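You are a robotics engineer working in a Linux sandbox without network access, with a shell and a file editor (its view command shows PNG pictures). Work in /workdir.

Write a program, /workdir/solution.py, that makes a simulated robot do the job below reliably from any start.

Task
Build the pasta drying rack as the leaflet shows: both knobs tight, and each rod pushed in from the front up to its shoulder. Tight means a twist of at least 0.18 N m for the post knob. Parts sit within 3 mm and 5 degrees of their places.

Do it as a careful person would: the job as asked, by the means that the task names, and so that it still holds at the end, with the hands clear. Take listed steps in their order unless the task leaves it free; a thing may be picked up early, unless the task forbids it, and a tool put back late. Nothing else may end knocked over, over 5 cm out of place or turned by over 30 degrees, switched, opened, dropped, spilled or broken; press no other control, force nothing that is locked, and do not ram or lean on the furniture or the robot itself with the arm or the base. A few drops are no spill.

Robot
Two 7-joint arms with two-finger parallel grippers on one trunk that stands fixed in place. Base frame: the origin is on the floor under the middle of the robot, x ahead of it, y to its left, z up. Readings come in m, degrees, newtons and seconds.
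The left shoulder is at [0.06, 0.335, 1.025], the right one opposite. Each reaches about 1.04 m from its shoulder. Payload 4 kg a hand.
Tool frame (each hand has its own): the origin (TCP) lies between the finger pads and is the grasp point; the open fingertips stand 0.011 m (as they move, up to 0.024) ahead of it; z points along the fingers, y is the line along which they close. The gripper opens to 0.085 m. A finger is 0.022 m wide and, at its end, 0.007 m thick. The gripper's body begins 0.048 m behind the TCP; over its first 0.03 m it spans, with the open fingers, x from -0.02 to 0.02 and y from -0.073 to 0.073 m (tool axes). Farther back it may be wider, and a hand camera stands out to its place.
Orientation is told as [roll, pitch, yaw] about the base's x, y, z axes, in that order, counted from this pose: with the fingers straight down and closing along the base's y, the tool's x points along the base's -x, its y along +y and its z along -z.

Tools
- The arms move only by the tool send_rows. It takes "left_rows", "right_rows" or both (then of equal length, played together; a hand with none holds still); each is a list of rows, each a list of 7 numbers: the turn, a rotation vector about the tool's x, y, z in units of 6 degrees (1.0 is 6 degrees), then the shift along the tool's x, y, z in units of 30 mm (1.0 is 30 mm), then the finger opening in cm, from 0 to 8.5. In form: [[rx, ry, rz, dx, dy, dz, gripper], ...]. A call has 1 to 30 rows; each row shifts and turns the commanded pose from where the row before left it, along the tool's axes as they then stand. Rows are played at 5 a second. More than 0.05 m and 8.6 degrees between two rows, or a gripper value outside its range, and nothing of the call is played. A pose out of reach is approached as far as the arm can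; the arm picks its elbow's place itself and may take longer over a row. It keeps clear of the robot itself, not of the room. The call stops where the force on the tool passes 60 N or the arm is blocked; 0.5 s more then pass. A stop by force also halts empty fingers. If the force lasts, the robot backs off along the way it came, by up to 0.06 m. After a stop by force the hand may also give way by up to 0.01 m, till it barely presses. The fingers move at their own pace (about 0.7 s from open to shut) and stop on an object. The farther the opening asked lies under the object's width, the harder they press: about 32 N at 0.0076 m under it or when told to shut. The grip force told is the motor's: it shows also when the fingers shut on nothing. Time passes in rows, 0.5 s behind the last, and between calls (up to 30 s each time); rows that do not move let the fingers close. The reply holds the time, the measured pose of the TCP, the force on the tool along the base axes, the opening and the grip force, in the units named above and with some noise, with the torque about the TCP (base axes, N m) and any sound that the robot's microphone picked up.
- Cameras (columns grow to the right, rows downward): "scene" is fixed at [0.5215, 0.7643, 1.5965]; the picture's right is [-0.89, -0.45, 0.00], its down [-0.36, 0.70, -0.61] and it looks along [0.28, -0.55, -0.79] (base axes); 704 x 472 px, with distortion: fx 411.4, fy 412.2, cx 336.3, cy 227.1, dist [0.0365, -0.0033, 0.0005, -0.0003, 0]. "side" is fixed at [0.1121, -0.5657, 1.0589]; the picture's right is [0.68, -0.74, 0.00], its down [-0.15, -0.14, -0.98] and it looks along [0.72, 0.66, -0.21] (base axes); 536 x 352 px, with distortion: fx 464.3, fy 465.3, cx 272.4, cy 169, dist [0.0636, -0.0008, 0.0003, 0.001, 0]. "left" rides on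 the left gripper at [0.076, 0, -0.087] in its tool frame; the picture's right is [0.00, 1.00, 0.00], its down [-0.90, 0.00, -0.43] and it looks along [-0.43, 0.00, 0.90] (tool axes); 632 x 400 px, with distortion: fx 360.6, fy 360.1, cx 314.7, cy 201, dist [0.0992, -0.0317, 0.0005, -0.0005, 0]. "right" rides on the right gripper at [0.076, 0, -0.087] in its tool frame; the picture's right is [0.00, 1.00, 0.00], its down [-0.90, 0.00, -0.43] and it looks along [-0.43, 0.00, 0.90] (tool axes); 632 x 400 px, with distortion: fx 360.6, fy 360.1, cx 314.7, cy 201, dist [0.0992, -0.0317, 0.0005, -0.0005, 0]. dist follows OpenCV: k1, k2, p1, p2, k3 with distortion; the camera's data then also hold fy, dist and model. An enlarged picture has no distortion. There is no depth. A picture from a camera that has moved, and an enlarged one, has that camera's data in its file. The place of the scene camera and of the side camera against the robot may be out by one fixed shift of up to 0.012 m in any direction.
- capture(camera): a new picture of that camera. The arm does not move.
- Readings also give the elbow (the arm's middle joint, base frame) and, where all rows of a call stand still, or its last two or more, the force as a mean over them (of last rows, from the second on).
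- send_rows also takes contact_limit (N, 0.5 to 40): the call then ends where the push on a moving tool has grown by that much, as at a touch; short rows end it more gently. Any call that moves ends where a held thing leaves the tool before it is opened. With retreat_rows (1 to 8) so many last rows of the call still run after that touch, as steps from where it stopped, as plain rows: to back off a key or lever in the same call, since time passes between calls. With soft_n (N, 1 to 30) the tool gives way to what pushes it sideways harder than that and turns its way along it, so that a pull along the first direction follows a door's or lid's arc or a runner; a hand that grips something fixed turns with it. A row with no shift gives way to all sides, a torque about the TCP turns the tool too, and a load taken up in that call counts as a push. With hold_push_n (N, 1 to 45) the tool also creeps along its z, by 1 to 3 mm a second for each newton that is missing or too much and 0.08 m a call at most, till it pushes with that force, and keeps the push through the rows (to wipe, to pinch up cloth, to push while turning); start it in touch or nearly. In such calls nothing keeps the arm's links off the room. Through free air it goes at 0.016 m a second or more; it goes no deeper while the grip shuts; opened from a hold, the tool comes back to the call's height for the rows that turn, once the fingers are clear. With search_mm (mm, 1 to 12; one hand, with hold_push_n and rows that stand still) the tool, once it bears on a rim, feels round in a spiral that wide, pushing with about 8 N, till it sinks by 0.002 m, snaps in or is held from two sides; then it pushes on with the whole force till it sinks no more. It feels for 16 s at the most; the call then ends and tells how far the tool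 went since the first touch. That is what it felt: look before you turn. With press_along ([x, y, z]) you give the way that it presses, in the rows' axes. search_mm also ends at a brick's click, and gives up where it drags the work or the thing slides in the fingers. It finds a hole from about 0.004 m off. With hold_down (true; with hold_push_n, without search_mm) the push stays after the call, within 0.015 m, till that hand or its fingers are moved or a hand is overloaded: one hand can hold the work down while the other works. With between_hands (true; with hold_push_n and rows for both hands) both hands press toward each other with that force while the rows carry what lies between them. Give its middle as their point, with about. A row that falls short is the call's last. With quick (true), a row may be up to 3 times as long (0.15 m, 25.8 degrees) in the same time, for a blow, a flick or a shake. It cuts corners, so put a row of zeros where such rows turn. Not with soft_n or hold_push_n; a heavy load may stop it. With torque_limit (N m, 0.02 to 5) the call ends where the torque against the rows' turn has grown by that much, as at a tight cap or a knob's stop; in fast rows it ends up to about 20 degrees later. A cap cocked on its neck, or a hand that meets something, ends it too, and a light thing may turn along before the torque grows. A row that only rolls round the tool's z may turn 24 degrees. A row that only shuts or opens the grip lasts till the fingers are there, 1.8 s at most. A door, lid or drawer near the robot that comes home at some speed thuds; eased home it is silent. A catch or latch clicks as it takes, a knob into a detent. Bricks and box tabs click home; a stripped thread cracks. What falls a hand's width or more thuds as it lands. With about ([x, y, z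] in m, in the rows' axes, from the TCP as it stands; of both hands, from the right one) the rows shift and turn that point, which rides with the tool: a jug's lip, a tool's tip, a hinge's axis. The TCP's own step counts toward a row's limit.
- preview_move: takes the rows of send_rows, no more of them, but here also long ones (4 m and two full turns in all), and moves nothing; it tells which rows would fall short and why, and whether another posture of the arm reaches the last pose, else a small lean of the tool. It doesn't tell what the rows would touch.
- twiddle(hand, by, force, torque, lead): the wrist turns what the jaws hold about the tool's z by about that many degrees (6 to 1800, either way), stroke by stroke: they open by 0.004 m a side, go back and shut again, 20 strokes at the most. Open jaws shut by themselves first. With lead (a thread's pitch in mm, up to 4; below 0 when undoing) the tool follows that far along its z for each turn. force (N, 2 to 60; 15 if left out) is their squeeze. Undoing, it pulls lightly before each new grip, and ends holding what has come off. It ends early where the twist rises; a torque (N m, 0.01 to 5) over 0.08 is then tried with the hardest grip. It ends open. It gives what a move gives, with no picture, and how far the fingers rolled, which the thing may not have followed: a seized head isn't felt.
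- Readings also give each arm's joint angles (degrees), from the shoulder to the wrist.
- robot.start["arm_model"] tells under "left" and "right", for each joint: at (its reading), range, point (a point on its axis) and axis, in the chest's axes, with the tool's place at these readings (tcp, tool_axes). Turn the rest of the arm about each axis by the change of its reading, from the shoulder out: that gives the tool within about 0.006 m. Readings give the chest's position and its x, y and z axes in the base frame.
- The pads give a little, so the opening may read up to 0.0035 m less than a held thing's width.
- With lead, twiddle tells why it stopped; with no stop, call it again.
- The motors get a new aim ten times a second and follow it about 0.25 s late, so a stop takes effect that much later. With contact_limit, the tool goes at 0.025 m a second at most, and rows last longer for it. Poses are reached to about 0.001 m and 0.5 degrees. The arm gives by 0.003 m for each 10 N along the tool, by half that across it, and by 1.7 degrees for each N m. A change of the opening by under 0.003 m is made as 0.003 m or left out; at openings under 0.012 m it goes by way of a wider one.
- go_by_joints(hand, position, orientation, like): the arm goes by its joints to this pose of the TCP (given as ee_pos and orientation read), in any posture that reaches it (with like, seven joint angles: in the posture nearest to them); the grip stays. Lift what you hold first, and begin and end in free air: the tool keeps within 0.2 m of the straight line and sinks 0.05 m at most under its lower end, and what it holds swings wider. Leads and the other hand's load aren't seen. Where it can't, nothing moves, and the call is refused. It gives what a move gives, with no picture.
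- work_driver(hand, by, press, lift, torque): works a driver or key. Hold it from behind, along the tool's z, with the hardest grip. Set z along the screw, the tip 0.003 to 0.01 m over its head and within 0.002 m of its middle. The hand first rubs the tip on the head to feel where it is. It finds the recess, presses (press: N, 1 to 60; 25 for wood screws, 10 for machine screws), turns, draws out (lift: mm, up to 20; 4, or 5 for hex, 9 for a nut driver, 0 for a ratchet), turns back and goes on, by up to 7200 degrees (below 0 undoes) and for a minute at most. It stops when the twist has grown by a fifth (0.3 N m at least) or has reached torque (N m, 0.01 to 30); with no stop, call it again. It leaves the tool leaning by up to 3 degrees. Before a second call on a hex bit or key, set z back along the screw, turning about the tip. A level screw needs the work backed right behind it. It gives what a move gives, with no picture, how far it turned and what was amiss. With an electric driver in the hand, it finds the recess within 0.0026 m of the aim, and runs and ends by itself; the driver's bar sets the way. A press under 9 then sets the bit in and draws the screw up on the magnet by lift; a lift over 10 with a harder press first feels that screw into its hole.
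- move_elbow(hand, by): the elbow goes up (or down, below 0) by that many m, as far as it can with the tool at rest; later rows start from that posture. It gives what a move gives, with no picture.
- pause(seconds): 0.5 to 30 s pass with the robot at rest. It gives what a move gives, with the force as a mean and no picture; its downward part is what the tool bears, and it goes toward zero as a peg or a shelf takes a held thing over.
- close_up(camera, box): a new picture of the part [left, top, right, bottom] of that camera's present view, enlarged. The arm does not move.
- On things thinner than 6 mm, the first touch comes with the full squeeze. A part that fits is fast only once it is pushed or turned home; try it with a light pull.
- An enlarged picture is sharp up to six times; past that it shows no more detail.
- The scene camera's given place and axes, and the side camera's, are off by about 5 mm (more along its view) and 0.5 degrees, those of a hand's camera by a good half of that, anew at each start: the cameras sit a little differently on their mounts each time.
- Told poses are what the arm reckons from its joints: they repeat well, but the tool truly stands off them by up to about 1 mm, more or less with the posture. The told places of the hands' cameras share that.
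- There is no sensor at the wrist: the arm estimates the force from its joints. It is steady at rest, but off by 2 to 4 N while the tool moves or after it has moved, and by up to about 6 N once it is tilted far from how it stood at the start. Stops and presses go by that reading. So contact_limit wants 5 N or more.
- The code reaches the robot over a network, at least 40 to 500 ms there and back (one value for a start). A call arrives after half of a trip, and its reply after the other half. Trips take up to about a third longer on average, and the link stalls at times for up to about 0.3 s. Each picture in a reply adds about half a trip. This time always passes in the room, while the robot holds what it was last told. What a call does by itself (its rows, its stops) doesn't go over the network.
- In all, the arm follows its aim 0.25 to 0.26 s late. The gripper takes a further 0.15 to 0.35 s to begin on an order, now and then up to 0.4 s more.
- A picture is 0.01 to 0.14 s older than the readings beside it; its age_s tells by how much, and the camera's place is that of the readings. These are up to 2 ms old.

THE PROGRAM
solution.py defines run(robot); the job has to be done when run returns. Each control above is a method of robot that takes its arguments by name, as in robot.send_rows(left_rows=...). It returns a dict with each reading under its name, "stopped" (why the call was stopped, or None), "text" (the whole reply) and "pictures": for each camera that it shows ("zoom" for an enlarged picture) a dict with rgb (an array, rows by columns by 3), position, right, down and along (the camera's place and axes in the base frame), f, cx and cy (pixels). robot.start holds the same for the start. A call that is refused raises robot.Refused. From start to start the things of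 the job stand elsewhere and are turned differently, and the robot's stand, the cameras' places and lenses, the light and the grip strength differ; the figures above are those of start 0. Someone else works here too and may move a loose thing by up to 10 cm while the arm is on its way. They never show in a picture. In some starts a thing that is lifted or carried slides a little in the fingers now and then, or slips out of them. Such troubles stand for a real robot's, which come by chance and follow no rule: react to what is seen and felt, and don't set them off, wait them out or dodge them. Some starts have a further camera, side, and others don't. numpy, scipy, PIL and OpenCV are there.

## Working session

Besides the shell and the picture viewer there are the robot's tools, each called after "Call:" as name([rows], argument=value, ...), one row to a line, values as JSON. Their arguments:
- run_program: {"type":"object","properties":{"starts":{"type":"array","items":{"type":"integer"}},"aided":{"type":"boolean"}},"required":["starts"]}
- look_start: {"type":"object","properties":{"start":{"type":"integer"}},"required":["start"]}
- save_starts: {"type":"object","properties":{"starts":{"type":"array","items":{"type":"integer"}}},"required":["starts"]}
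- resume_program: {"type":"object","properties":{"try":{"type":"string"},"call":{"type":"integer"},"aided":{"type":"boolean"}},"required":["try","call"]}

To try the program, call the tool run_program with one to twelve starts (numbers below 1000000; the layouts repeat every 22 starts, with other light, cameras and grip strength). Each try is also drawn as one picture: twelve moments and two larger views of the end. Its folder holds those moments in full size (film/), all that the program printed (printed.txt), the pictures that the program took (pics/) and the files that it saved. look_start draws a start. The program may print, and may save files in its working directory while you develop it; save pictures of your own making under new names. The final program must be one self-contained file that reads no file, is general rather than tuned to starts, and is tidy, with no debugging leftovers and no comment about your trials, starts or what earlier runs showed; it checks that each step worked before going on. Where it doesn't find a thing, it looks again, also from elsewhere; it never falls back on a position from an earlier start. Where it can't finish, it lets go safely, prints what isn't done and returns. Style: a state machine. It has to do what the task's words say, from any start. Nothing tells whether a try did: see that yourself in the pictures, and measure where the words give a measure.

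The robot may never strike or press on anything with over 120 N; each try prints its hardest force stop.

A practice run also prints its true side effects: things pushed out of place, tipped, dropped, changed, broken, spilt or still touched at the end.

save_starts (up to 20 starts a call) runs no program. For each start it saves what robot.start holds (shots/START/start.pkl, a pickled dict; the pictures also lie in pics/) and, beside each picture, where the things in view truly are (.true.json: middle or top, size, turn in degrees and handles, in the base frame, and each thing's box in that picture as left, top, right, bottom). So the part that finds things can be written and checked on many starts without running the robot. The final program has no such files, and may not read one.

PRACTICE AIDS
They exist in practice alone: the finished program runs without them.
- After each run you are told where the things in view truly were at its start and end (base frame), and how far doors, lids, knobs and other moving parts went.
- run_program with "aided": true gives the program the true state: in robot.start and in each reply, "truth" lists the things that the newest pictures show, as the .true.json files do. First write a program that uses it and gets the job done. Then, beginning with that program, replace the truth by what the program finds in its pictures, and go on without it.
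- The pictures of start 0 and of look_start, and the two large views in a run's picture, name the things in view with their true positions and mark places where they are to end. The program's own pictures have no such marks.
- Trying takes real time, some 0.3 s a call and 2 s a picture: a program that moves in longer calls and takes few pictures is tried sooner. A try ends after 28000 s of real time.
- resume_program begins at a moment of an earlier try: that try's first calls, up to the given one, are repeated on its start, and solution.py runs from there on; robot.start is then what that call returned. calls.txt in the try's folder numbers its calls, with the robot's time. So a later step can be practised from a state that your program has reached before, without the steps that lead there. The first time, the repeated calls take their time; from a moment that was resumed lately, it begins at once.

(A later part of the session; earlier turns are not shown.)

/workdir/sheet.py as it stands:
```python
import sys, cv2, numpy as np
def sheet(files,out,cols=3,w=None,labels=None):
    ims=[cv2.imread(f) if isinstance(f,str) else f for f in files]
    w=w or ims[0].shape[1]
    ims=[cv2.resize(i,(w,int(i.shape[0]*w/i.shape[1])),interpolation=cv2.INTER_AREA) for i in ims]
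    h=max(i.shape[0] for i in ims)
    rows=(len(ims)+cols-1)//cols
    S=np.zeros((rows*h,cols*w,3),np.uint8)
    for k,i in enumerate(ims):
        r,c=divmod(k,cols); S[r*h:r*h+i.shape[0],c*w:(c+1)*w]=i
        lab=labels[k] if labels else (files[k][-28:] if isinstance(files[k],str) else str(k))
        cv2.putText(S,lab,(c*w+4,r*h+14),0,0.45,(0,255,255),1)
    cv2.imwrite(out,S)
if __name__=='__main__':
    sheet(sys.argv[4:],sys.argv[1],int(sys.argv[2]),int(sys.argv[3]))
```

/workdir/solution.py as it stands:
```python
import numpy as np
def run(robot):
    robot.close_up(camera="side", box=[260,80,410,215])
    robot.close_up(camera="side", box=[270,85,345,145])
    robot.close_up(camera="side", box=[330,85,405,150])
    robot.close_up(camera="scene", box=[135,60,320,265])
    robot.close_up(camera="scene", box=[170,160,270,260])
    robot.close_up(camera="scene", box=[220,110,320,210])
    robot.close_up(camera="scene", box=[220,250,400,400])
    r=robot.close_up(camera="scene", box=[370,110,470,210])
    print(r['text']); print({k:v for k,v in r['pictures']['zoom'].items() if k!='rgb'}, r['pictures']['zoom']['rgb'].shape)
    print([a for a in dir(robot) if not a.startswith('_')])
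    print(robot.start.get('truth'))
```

View /workdir/v/a.png

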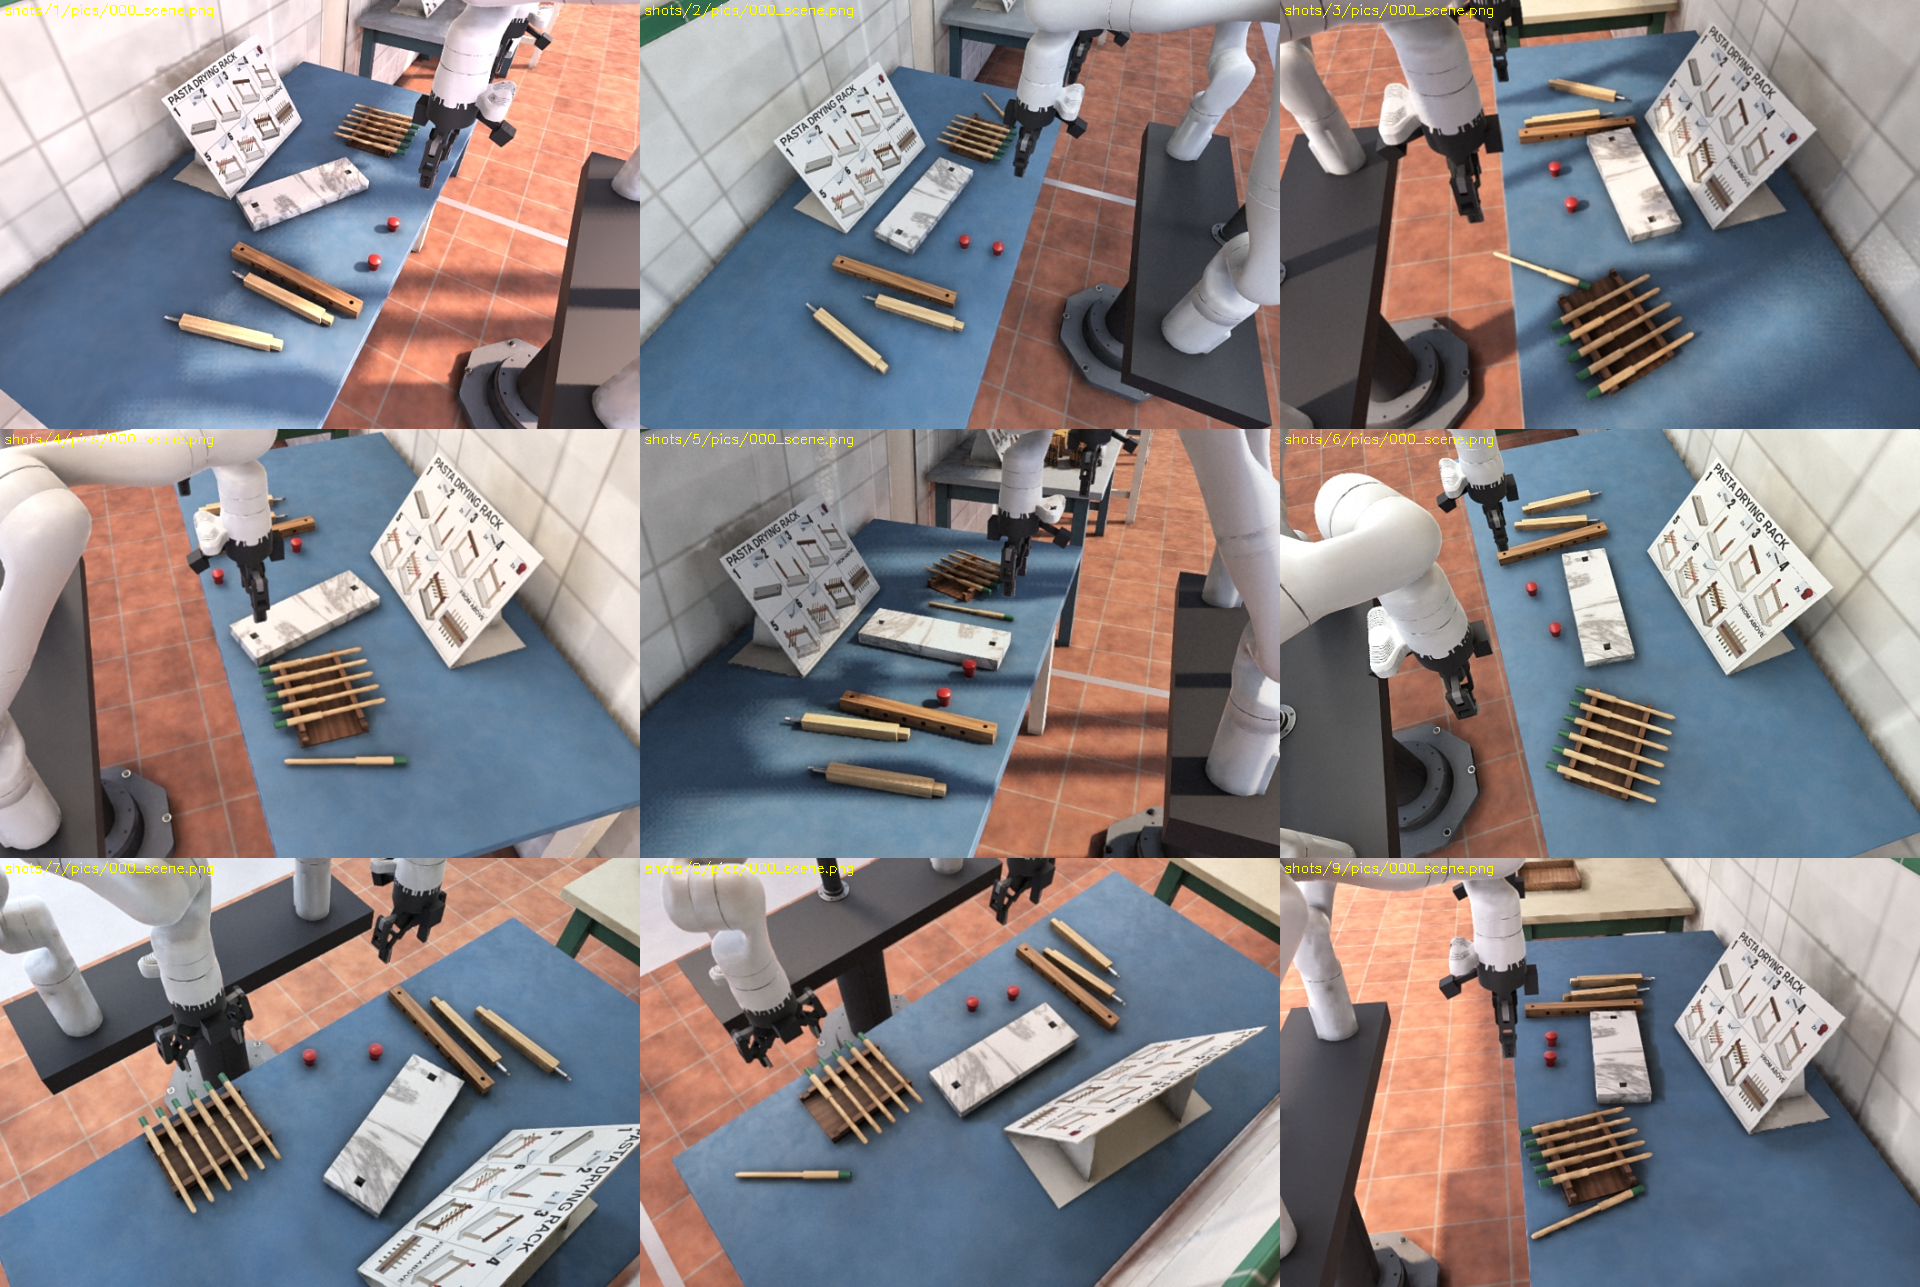

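View /workdir/v/b.png

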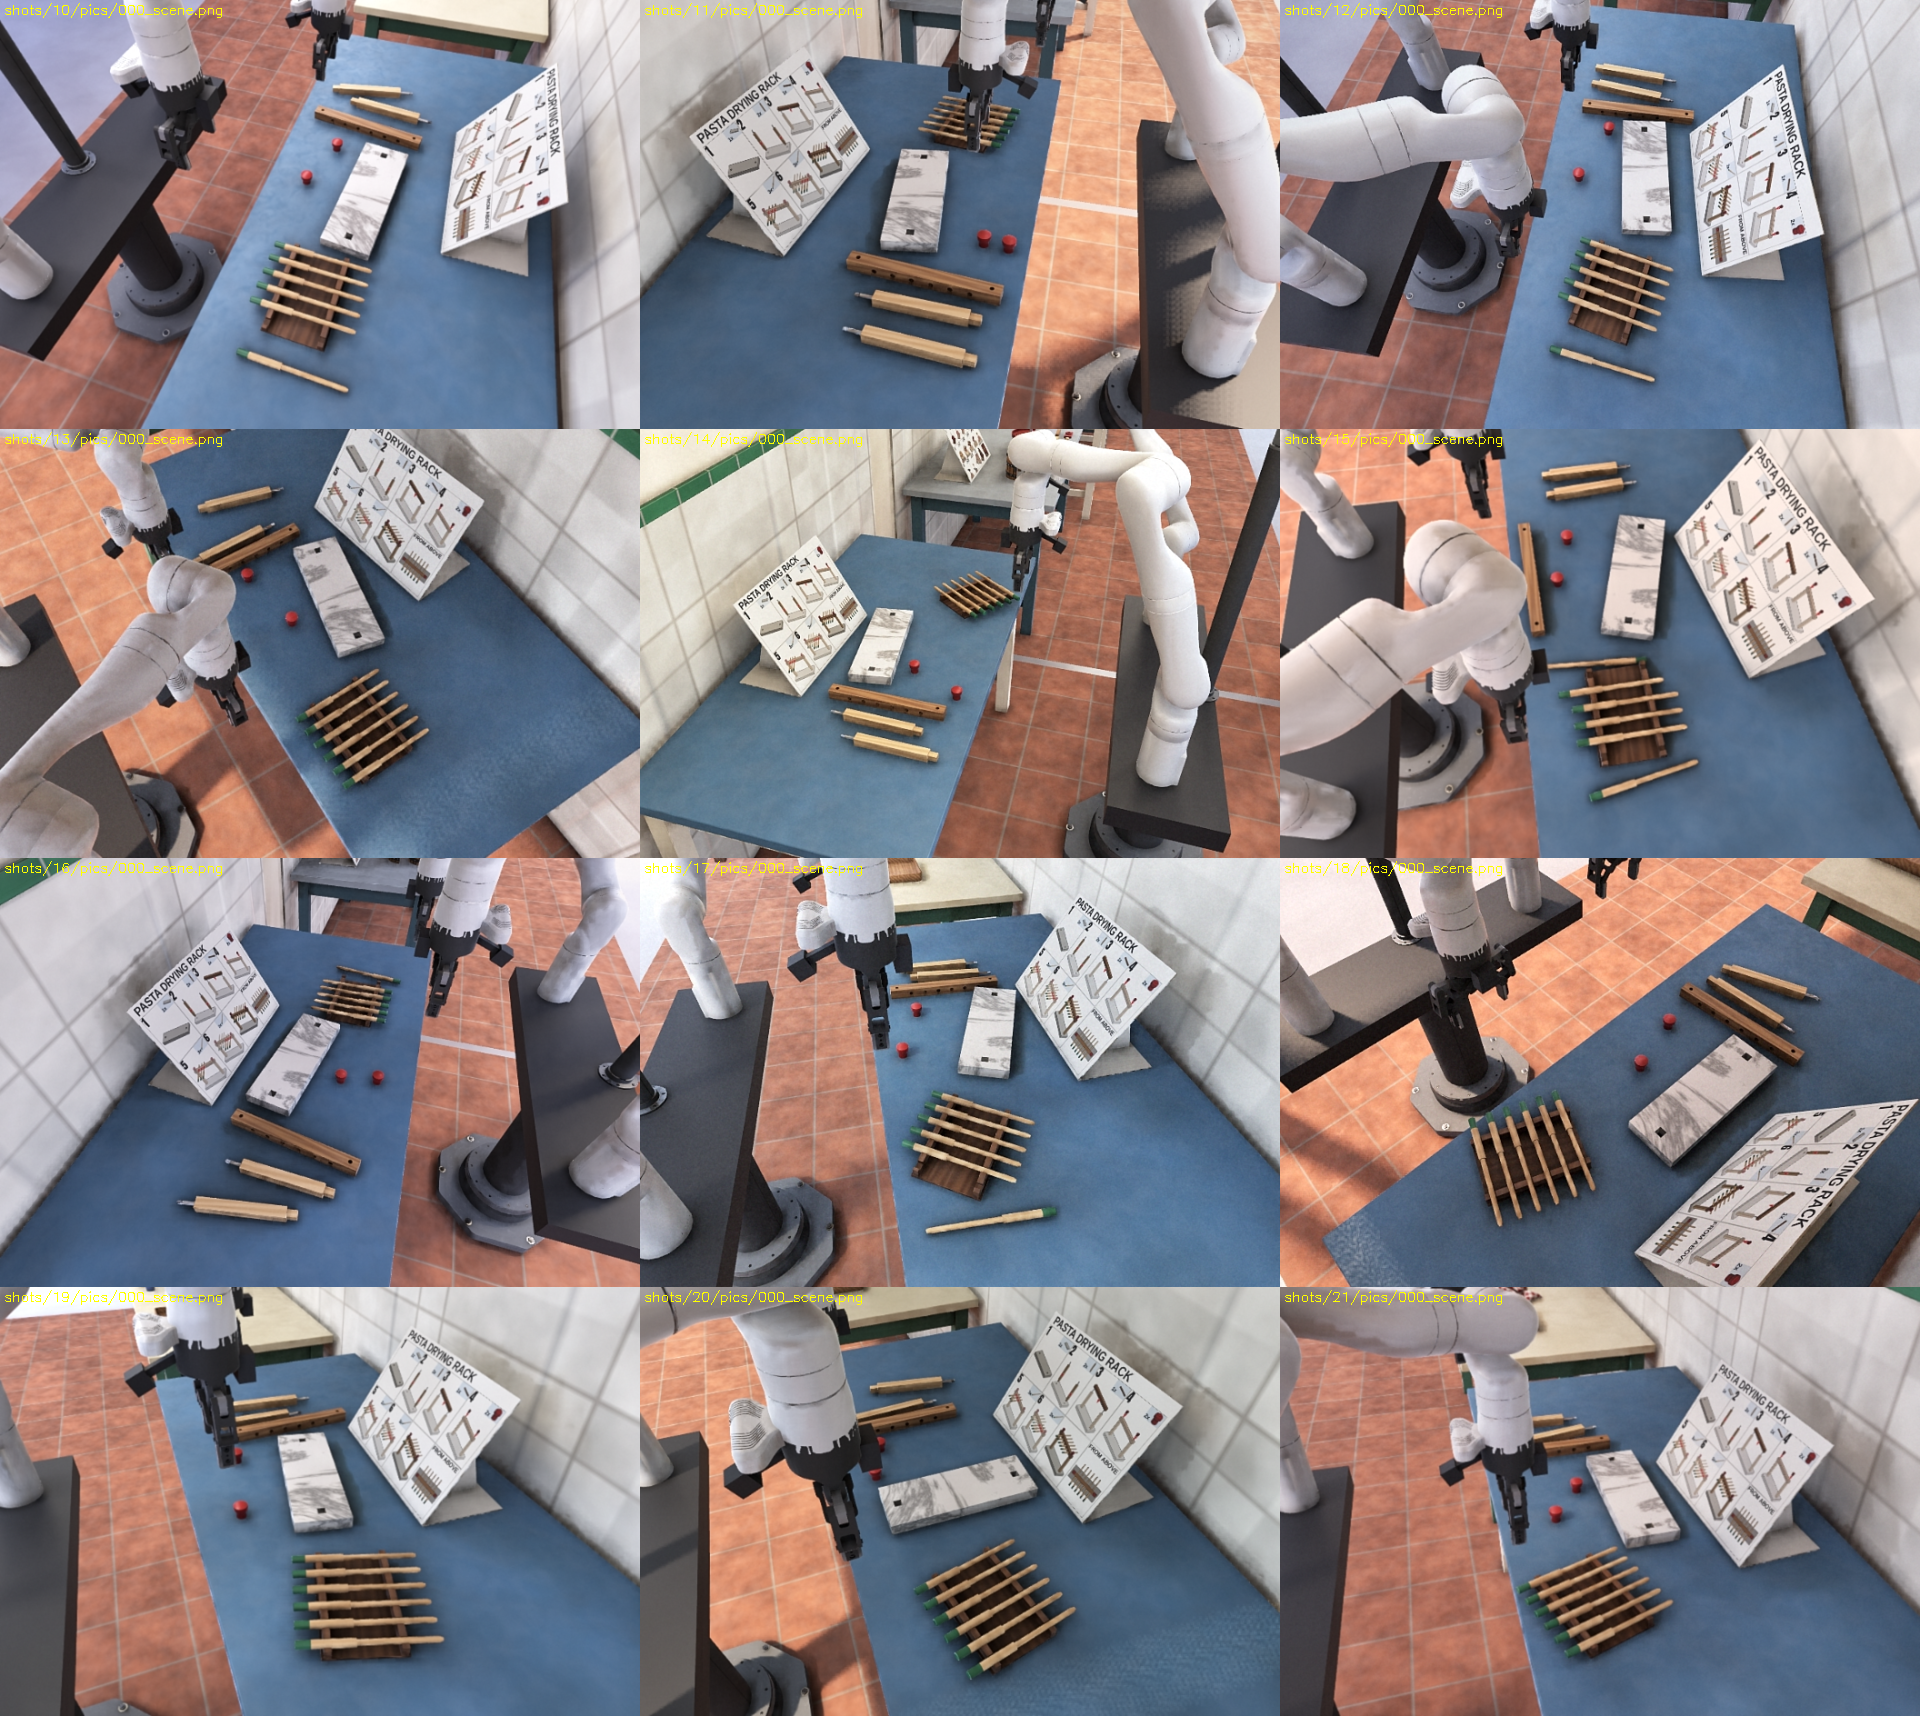

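Call:
run_program(starts=[0], aided=true)

```text
start 0: the program ran to its end; ended at 5 s after 8 calls; force stops 0; side effects: none; picture: runs/003_start0/film.png
truly, at the start (base frame, m): pasta rack foot middle [0.902, 0.139, 0.755], turned -82.0 degrees; rack post middle [0.719, 0.459, 0.752], turned -94.0 degrees; rack post middle [0.75, 0.552, 0.752], turned -72.0 degrees; cross beam middle [0.753, 0.372, 0.754], turned -175.0 degrees; drying rod middle [0.686, -0.034, 0.747], turned 97.0 degrees; drying rod middle [0.724, -0.163, 0.764], turned -72.0 degrees; drying rod middle [0.735, -0.197, 0.764], turned -72.0 degrees; drying rod middle [0.746, -0.232, 0.764], turned -72.0 degrees; drying rod middle [0.757, -0.266, 0.764], turned -72.0 degrees; drying rod middle [0.768, -0.3, 0.764], turned -72.0 degrees; post knob middle [0.704, 0.153, 0.757], turned -125.0 degrees; post knob middle [0.75, 0.277, 0.757], turned -91.0 degrees; rod rest middle [0.735, -0.215, 0.752], turned -72.0 degrees
truly, at the end (base frame, m): pasta rack foot middle [0.902, 0.139, 0.755], turned -82.0 degrees; rack post middle [0.719, 0.459, 0.752], turned -94.0 degrees; rack post middle [0.75, 0.552, 0.752], turned -72.0 degrees; cross beam middle [0.753, 0.372, 0.754], turned -175.0 degrees; drying rod middle [0.686, -0.034, 0.747], turned 97.0 degrees; drying rod middle [0.724, -0.163, 0.764], turned -72.0 degrees; drying rod middle [0.735, -0.197, 0.764], turned -72.0 degrees; drying rod middle [0.746, -0.232, 0.764], turned -72.0 degrees; drying rod middle [0.757, -0.266, 0.764], turned -72.0 degrees; drying rod middle [0.768, -0.3, 0.764], turned -72.0 degrees; post knob middle [0.704, 0.153, 0.757], turned -125.0 degrees; post knob middle [0.75,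 0.277, 0.757], turned -91.0 degrees; rod rest middle [0.735, -0.215, 0.752], turned -72.0 degrees
4.76 times; it has an f, cx and cy of its own
{'position': array([0.5215, 0.7643, 1.5965]), 'right': array([-0.891, -0.454,  0.   ]), 'down': array([-0.3589,  0.7045, -0.6122]), 'along': array([ 0.2779, -0.5455, -0.7907]), 'f': 1957.6, 'cx': -44.9, 'cy': 554.4, 'age_s': 0.028} (474, 704, 3)
['Refused', 'start']
[{'name': 'pasta rack foot', 'centre': [0.902, 0.139, 0.755], 'size': [0.34, 0.12, 0.03], 'yaw': -82.0, 'tilt': 0, 'foot_top_z': [0.74, 0.77]}, {'name': 'rack post', 'centre': [0.719, 0.459, 0.752], 'size': [0.024, 0.024, 0.251], 'yaw': -94.0, 'tilt': 90, 'foot_top_z': [0.74, 0.764]}, {'name': 'rack post', 'centre': [0.75, 0.552, 0.752], 'size': [0.024, 0.024, 0.251], 'yaw': -72.0, 'tilt': 90, 'foot_top_z': [0.74, 0.764]}, {'name': 'cross beam', 'centre': [0.753, 0.372, 0.754], 'size': [0.32, 0.03, 0.028], 'yaw': -175.0, 'tilt': 0, 'foot_top_z': [0.74, 0.768]}, {'name': 'drying rod', 'centre': [0.686, -0.034, 0.747], 'size': [0.014, 0.23, 0.014], 'yaw': 97.0, 'tilt': 0, 'foot_top_z': [0.74, 0.754]}, {'name': 'drying rod', 'centre': [0.724, -0.163, 0.764], 'size': [0.014, 0.23, 0.014], 'yaw': -72.0, 'tilt': 8, 'foot_top_z': [0.756, 0.772]}, {'name': 'drying rod', 'centre': [0.735, -0.197, 0.764], 'size': [0.014, 0.23, 0.014], 'yaw': -72.0, 'tilt': 8, 'foot_top_z': [0.756, 0.772]}, {'name': 'drying rod', 'centre': [0.746, -0.232, 0.764], 'size': [0.014, 0.23, 0.014], 'yaw': -72.0, 'tilt': 8, 'foot_top_z': [0.756, 0.772]}, {'name': 'drying rod', 'centre': [0.757, -0.266, 0.764], 'size': [0.014, 0.23, 0.014], 'yaw': -72.0, 'tilt': 8, 'foot_top_z': [0.756, 0.772]}, {'name': 'drying rod', 'centre': [0.768, -0.3, 0.764], 'size': [0.014, 0.23, 0.014], 'yaw': -72.0, 'tilt': 8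, 'foot_top_z': [0.756, 0.772]}, {'name': 'post knob', 'centre': [0.704, 0.153, 0.757], 'size': [0.03, 0.029, 0.035], 'yaw': -125.0, 'tilt': 0, 'foot_top_z': [0.74, 0.775]}, {'name': 'post knob', 'centre': [0.75, 0.277, 0.757], 'size': [0.03, 0.029, 0.035], 'yaw': -91.0, 'tilt': 0, 'foot_top_z': [0.74, 0.775]}, {'name': 'rod rest', 'centre': [0.735, -0.215, 0.752], 'size': [0.21, 0.14, 0.025], 'yaw': -72.0, 'tilt': 0, 'foot_top_z': [0.74, 0.765]}]
```

```bash
cd /workdir; ls runs/003_start0 runs/003_start0/pics | head -50; cat runs/003_start0/calls.txt | head -3; python3 sheet.py v/a.png 2 800 $(ls runs/003_start0/pics/*zoom*.png | sed -n '1p;2p;3p;4p;5p;6p')
```

```text
runs/003_start0:
calls.txt
film
film.png
pics
printed.txt
solution.py

runs/003_start0/pics:
000_left.json
000_left.png
000_right.json
000_right.png
000_scene.json
000_scene.png
000_side.json
000_side.png
001_zoom.json
001_zoom.png
002_zoom.json
002_zoom.png
003_zoom.json
003_zoom.png
004_zoom.json
004_zoom.png
005_zoom.json
005_zoom.png
006_zoom.json
006_zoom.png
007_zoom.json
007_zoom.png
008_zoom.json
008_zoom.png
1 0.2 s close_up
2 0.9 s close_up
3 1.5 s close_up
```

View /workdir/v/a.png

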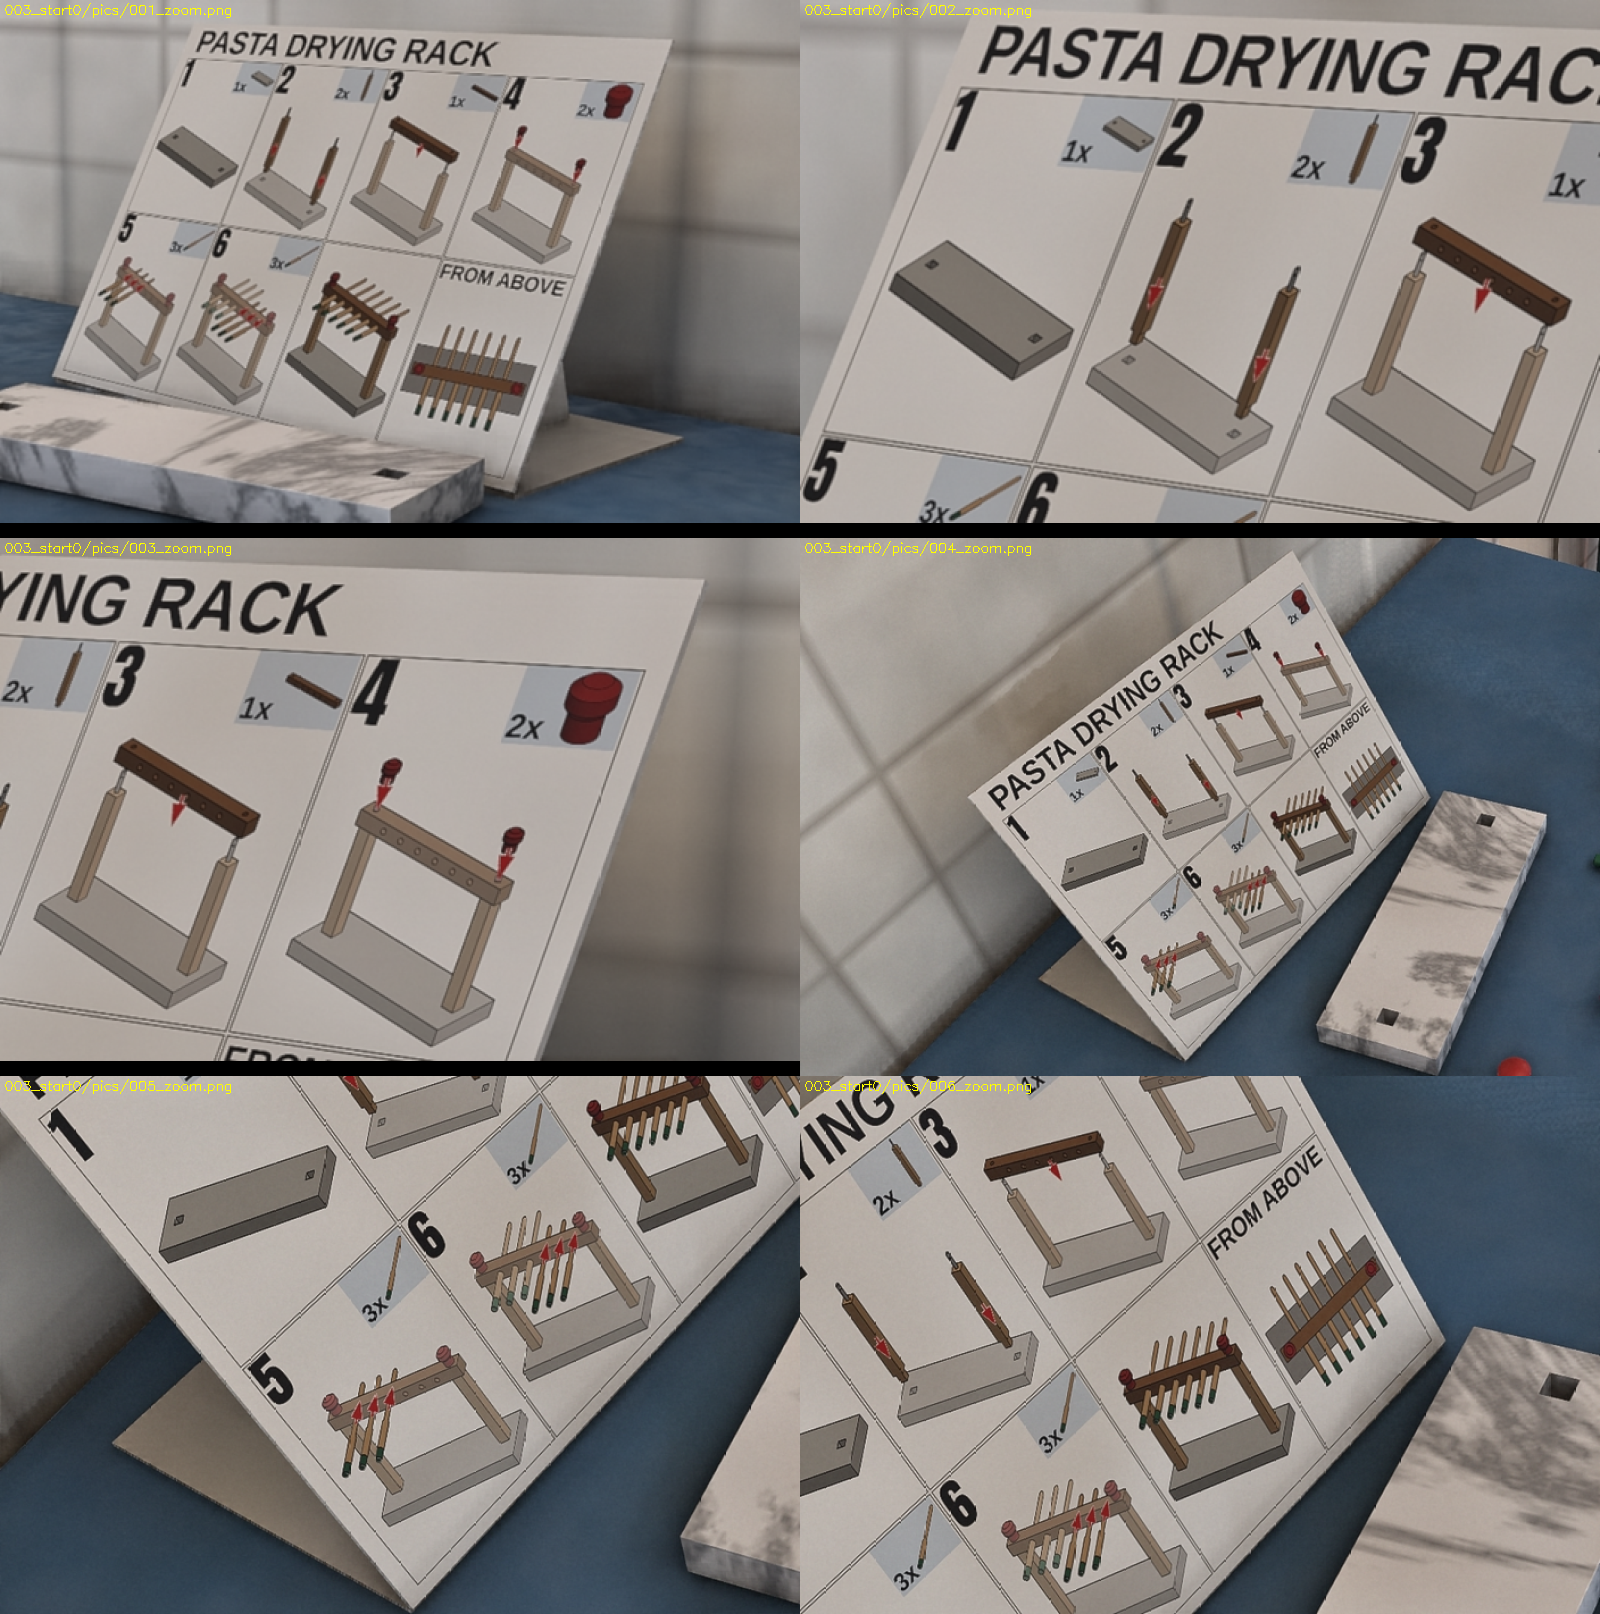

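Call:
save_starts(starts=[22,44,1001,1002,50008])

```text
shots/22: start.pkl, pics/000_scene.true.json, pics/000_right.true.json, pics/000_left.true.json, pics/000_side.true.json
shots/44: start.pkl, pics/000_scene.true.json, pics/000_right.true.json, pics/000_left.true.json, pics/000_side.true.json
shots/1001: start.pkl, pics/000_scene.true.json, pics/000_right.true.json, pics/000_left.true.json, pics/000_side.true.json
shots/1002: start.pkl, pics/000_scene.true.json, pics/000_right.true.json, pics/000_left.true.json, pics/000_side.true.json
shots/50008: start.pkl, pics/000_scene.true.json, pics/000_right.true.json, pics/000_left.true.json, pics/000_side.true.json
```

```bash
cd /workdir; cat > dump.py <<'E'
import pickle, json, numpy as np, glob
for s in [0,22,44,11,1001,12,1002,2,50008]:
    d=pickle.load(open(f'shots/{s}/start.pkl','rb'))
    print('--',s,list(d['pictures']), d['left_ee_pos'],d['left_joint angles'], d['pictures']['scene']['position'],d['pictures']['scene']['f'],d['pictures']['left']['f'],d['pictures']['left']['dist'])
    T=json.load(open(f'shots/{s}/pics/000_scene.true.json'))
    for t in T['things'][:1]: print('  ',t['name'],t['centre'],t['yaw'])
E
python3 dump.py
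cat > lib0.py <<'E'
import numpy as np, pickle
from scipy.spatial.transform import Rotation as Rot
DOWN=np.diag([-1.,1.,-1.])
def pose(p,R):
    T=np.eye(4);T[:3,:3]=R;T[:3,3]=p;return T
def rpy(r,p,y): return Rot.from_euler('xyz',[r,p,y],degrees=True).as_matrix()@DOWN
class B:
    def __init__(s,robot):
        s.r=robot; s.last=robot.start; s.grip={'left':8.5,'right':8.5}; s.n=0
    def T(s,h): return pose(s.last[h+'_ee_pos'],rpy(*s.last[h+'_orientation']))
    def call(s,name,**k):
        r=getattr(s.r,name)(**k)
        s.last={**s.last,**r}
        return r
    def move(s,h,T,step=0.04,astep=7,frm=None,**k):
        A=s.T(h) if frm is None else frm
        rv=Rot.from_matrix(A[:3,:3].T@T[:3,:3]).as_rotvec(); d=T[:3,3]-A[:3,3]
        n=int(max(1,np.ceil(np.linalg.norm(d)/step),np.ceil(np.degrees(np.linalg.norm(rv))/astep)))
        rows=[];R=A[:3,:3]
        for i in range(n):
            rows.append([*map(float,np.degrees(rv/n)/6),*map(float,R.T@d/n/0.03),s.grip[h]]); R=R@Rot.from_rotvec(rv/n).as_matrix()
        for i in range(0,n,30):
            r=s.call('send_rows',**{h+'_rows':rows[i:i+30]},**k)
            if r['stopped']: print('STOP',r['stopped']);break
        return r
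    def g(s,h,w):
        s.grip[h]=w; return s.call('send_rows',**{h+'_rows':[[0,0,0,0,0,0,w]]})
    def show(s,h,tag=''):
        L=s.last; print(tag,L['time_s'],L[h+'_ee_pos'],L[h+'_orientation'],'F',L[h+'_ft_force'],'T',L[h+'_torque'],L[h+'_finger_gap'],L[h+'_grasp_force'],L[h+'_joint angles'])
E
cat lib0.py > solution.py; cat >> solution.py <<'E'
def run(robot):
    b=B(robot)
    r=b.move('left',pose([0.62,0.31,0.93],rpy(0,20,0)));print(r['text'],list(r),list(r['pictures']))
    r=robot.capture(camera='left');print(r['text'],list(r))
    for i in range(3):
        b.call('send_rows',left_rows=[[0,0,0,0,0,0,8.5]]);b.show('left')
    b.move('left',pose([0.53,0.33,0.83],rpy(0,10,0)));b.show('left')
    robot.capture(camera='left')
    b.move('left',pose([0.73,0.29,0.83],rpy(0,0,0)));b.show('left')
    robot.capture(camera='left')
    b.move('left',pose([0.69,0.128,0.83],rpy(0,0,0)));b.show('left')
    robot.capture(camera='left')
    r=robot.close_up(camera='left',box=[240,130,400,230]);print(r['text'],list(r))
    b.move('left',pose([0.61,0.30,0.90],rpy(0,0,90)));b.show('left')
    robot.capture(camera='left')
    b.move('right',pose([0.525,-0.30,0.86],rpy(0,15,90)));b.show('right')
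    robot.capture(camera='right')
    b.move('left',pose([0.5,0.5,1.0],rpy(0,0,0)));b.show('left')
    b.move('right',pose([0.56,0.12,0.86],rpy(0,-35,80)));b.show('right')
    robot.capture(camera='right')
    b.g('right',0);b.show('right')
    robot.capture(camera='right')
E
```

```text
-- 0 ['scene', 'right', 'left', 'side'] [0.5112, 0.1841, 1.0417] [-5.0, 27.6, -37.5, 77.0, 16.7, 80.8, 148.2] [0.5215 0.7643 1.5965] 411.4 360.6 [ 0.0992 -0.0317  0.0005 -0.0005  0.    ]
   pasta rack foot [0.902, 0.139, 0.755] -82.0
-- 22 ['scene', 'right', 'left', 'side'] [0.4918, 0.2329, 1.0161] [-8.8, 22.9, -31.2, 87.0, 12.2, 73.4, 156.2] [ 0.4891 -0.4215  1.6569] 484.1 360.6 [ 0.0992 -0.0317  0.0005 -0.0005  0.    ]
   pasta rack foot [0.902, 0.139, 0.755] -82.0
-- 44 ['scene', 'right', 'left', 'side'] [0.4309, 0.1592, 1.082] [0.1, 16.2, -33.1, 83.6, 8.8, 82.8, 146.8] [ 0.287  -0.623   1.7724] 652.0 360.6 [ 0.0992 -0.0317  0.0005 -0.0005  0.    ]
   pasta rack foot [0.902, 0.139, 0.755] -82.0
-- 11 ['scene', 'right', 'left', 'side'] [0.518, 0.1653, 1.0378] [-4.0, 30.3, -40.7, 74.8, 19.4, 81.8, 144.5] [0.3743 1.0697 1.6254] 652.0 360.6 [ 0.0992 -0.0317  0.0005 -0.0005  0.    ]
   pasta rack foot [0.676, 0.033, 0.755] 99.0
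-- 1001 ['scene', 'right', 'left', 'side'] [0.5111, 0.1838, 0.9993] [-6.6, 30.0, -39.6, 82.5, 19.3, 74.5, 145.5] [0.4619 0.7668 1.4665] 479.0 360.6 [ 0.0992 -0.0317  0.0005 -0.0005  0.    ]
   pasta rack foot [0.676, 0.033, 0.755] 99.0
-- 12 ['scene', 'right', 'left', 'side'] [0.5185, 0.1611, 1.0019] [-2.7, 31.5, -38.4, 79.2, 19.5, 75.9, 143.8] [ 0.6489 -0.5398  1.6926] 449.4 360.6 [ 0.0992 -0.0317  0.0005 -0.0005  0.    ]
   pasta rack foot [0.722, 0.073, 0.755] 96.0
-- 1002 ['scene', 'right', 'left', 'side'] [0.5044, 0.2017, 0.9869] [-8.9, 28.9, -38.9, 86.4, 18.7, 71.3, 147.5] [0.8283 0.5843 1.6502] 435.2 360.6 [ 0.0992 -0.0317  0.0005 -0.0005  0.    ]
   pasta rack foot [0.722, 0.073, 0.755] 96.0
-- 2 ['scene', 'right', 'left', 'side'] [0.4885, 0.2375, 1.0495] [-7.6, 20.6, -28.3, 83.1, 9.7, 78.8, 159.1] [0.4232 0.8521 1.5853] 423.4 360.6 [ 0.0992 -0.0317  0.0005 -0.0005  0.    ]
   pasta rack foot [0.745, 0.185, 0.755] -99.0
-- 50008 ['scene', 'right', 'left', 'side'] [0.4043, 0.2207, 1.0909] [-39.2, 31.3, -92.5, 89.4, 31.4, 91.7, 127.3] [0.2703 0.659  1.6963] 585.6 360.6 [ 0.0992 -0.0317  0.0005 -0.0005  0.    ]
   pasta rack foot [0.745, 0.185, 0.755] -99.0
```

Call:
run_program(starts=[8], aided=true)

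```text
start 8: the program ran to its end; ended at 27 s after 21 calls; force stops 0; side effects: none; picture: runs/005_start8/film.png
truly, at the start (base frame, m): pasta rack foot middle [0.67, -0.011, 0.755], turned -95.0 degrees; rack post middle [0.622, 0.309, 0.752], turned -84.0 degrees; rack post middle [0.559, 0.384, 0.752], turned -93.0 degrees; cross beam middle [0.612, 0.251, 0.754], turned 0.0 degrees; drying rod middle [0.524, -0.234, 0.764], turned -90.0 degrees; drying rod middle [0.525, -0.27, 0.764], turned -90.0 degrees; drying rod middle [0.525, -0.306, 0.764], turned -90.0 degrees; drying rod middle [0.525, -0.342, 0.764], turned -90.0 degrees; drying rod middle [0.525, -0.378, 0.764], turned -90.0 degrees; drying rod middle [0.594, -0.526, 0.747], turned 140.0 degrees; post knob middle [0.549, 0.13, 0.757], turned -117.0 degrees; post knob middle [0.51, 0.029, 0.757], turned 5.0 degrees; rod rest middle [0.52, -0.323, 0.752], turned -90.0 degrees; leaflet middle [0.921, 0.059, 0.873], turned -99.0 degrees
truly, at the end (base frame, m): pasta rack foot middle [0.67, -0.011, 0.755], turned -95.0 degrees; rack post middle [0.622, 0.309, 0.752], turned -84.0 degrees; rack post middle [0.559, 0.384, 0.752], turned -93.0 degrees; cross beam middle [0.612, 0.251, 0.754], turned 0.0 degrees; drying rod middle [0.524, -0.234, 0.764], turned -90.0 degrees; drying rod middle [0.525, -0.27, 0.764], turned -90.0 degrees; drying rod middle [0.525, -0.306, 0.764], turned -90.0 degrees; drying rod middle [0.525, -0.342, 0.764], turned -90.0 degrees; drying rod middle [0.525, -0.378, 0.764], turned -90.0 degrees; drying rod middle [0.594, -0.526, 0.747], turned 140.0 degrees; post knob middle [0.549, 0.13, 0.757], turned -117.0 degrees; post knob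 middle [0.51, 0.029, 0.757], turned 5.0 degrees; leaflet middle [0.921, 0.059, 0.873], turned -99.0 degrees
e: 0.1
right_joint angles: [27.5, 29.8, 59.1, 86.4, -25.8, 78.4, -146.5]
right_elbow: [0.2538, -0.2389, 1.3871]
left joints allow a turn about the tool's z of: [10.0, -360.0]
chest position: [-0.0001, -0.0001, 1.0248]
chest axes: [[1.0, 0.0, 0.0001], [0.0, 1.0, 0.0], [-0.0001, 0.0, 1.0]] ['stopped', 'text', 'time_s', 'left_ee_pos', 'left_orientation', 'left_ft_force', 'left_torque', 'left_finger_gap', 'left_grasp_force', 'left_joint angles', 'left_elbow', 'right_ee_pos', 'right_orientation', 'right_ft_force', 'right_torque', 'right_finger_gap', 'right_grasp_force', 'right_joint angles', 'right_elbow', "left joints allow a turn about the tool's z of", 'chest position', 'chest axes', 'truth', 'pictures'] []
taken ['stopped', 'text', 'taken', 'truth', 'pictures']
 2.9 [0.6197, 0.31, 0.9301] [-0.1, 19.8, -0.1] F [0.4, 0.1, -1.8] T [-0.17, 0.22, 0.05] 0.0853 0.0 [-6.3, 59.3, -28.3, 38.6, 20.3, 105.2, 168.8]
 3.8 [0.6197, 0.31, 0.93] [-0.1, 19.8, -0.1] F [0.2, 0.1, -1.9] T [-0.17, 0.2, 0.05] 0.0853 0.1 [-6.3, 59.3, -28.3, 38.6, 20.3, 105.2, 168.8]
 4.6 [0.6197, 0.31, 0.93] [-0.1, 19.8, -0.1] F [0.3, 0.1, -1.9] T [-0.17, 0.21, 0.05] 0.0853 0.1 [-6.3, 59.3, -28.3, 38.6, 20.3, 105.2, 168.8]
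 6.2 [0.5299, 0.3298, 0.8306] [-0.2, 10.2, -0.3] F [1.5, 0.2, 0.3] T [-0.06, 0.11, 0.07] 0.0853 0.0 [-21.5, 48.8, -38.1, 86.4, 28.7, 65.9, 156.7]
 8.3 [0.7298, 0.291, 0.8298] [0.4, 0.3, 0.1] F [0.8, -0.9, -1.9] T [0.04, 0.1, -0.04] 0.0853 0.1 [-6.9, 65.6, -34.8, 43.1, 32.4, 78.4, 163.3]
 10.1 [0.6916, 0.1288, 0.8302] [0.3, -0.4, 0.2] F [0.2, 2.0, -1.0] T [-0.32, 0.11, 0.21] 0.0853 0.0 [6.6, 63.5, -33.9, 47.8, 31.5, 75.3, 147.9]
3.96 times; it has an f, cx and cy of its own ['stopped', 'text', '3.96 times; it has an f, cx and cy of its own', 'truth', 'pictures']
 13.8 [0.6092, 0.3004, 0.899] [0.0, 0.7, 90.1] F [0.2, -0.1, -1.0] T [0.02, 0.02, -0.06] 0.0853 0.0 [-7.2, 41.2, -17.9, 76.2, 12.2, 64.4, 78.1]
 17.3 [0.5246, -0.2996, 0.8598] [0.1, 15.0, 90.3] F [1.3, -0.8, 0.7] T [0.19, -0.08, -0.17] 0.0853 0.1 [35.5, 38.5, 35.0, 97.4, -7.7, 51.5, -91.3]
 21.7 [0.5006, 0.4985, 1.0006] [0.2, -0.1, 0.3] F [-0.5, -0.9, 0.3] T [-0.03, -0.06, 0.05] 0.0853 0.0 [-54.1, 35.3, -57.5, 82.7, 30.1, 78.2, 175.0]
 24.5 [0.5601, 0.121, 0.8597] [0.1, -34.5, 80.1] F [-1.2, -0.2, -0.5] T [-0.01, -0.45, 0.01] 0.0853 0.1 [33.5, 46.3, 5.3, 83.5, -52.3, 38.3, -91.6]
 26.8 [0.56, 0.1206, 0.8597] [0.0, -34.7, 80.1] F [0.4, -0.2, -0.4] T [0.01, -0.26, -0.02] 0.0 20.3 [33.3, 46.2, 5.1, 83.8, -52.5, 38.1, -91.2]
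```

```bash
cd /workdir; python3 sheet.py v/a.png 3 632 $(ls runs/005_start8/pics/*.png | grep -v 000_)
```

```text
(no output)
```

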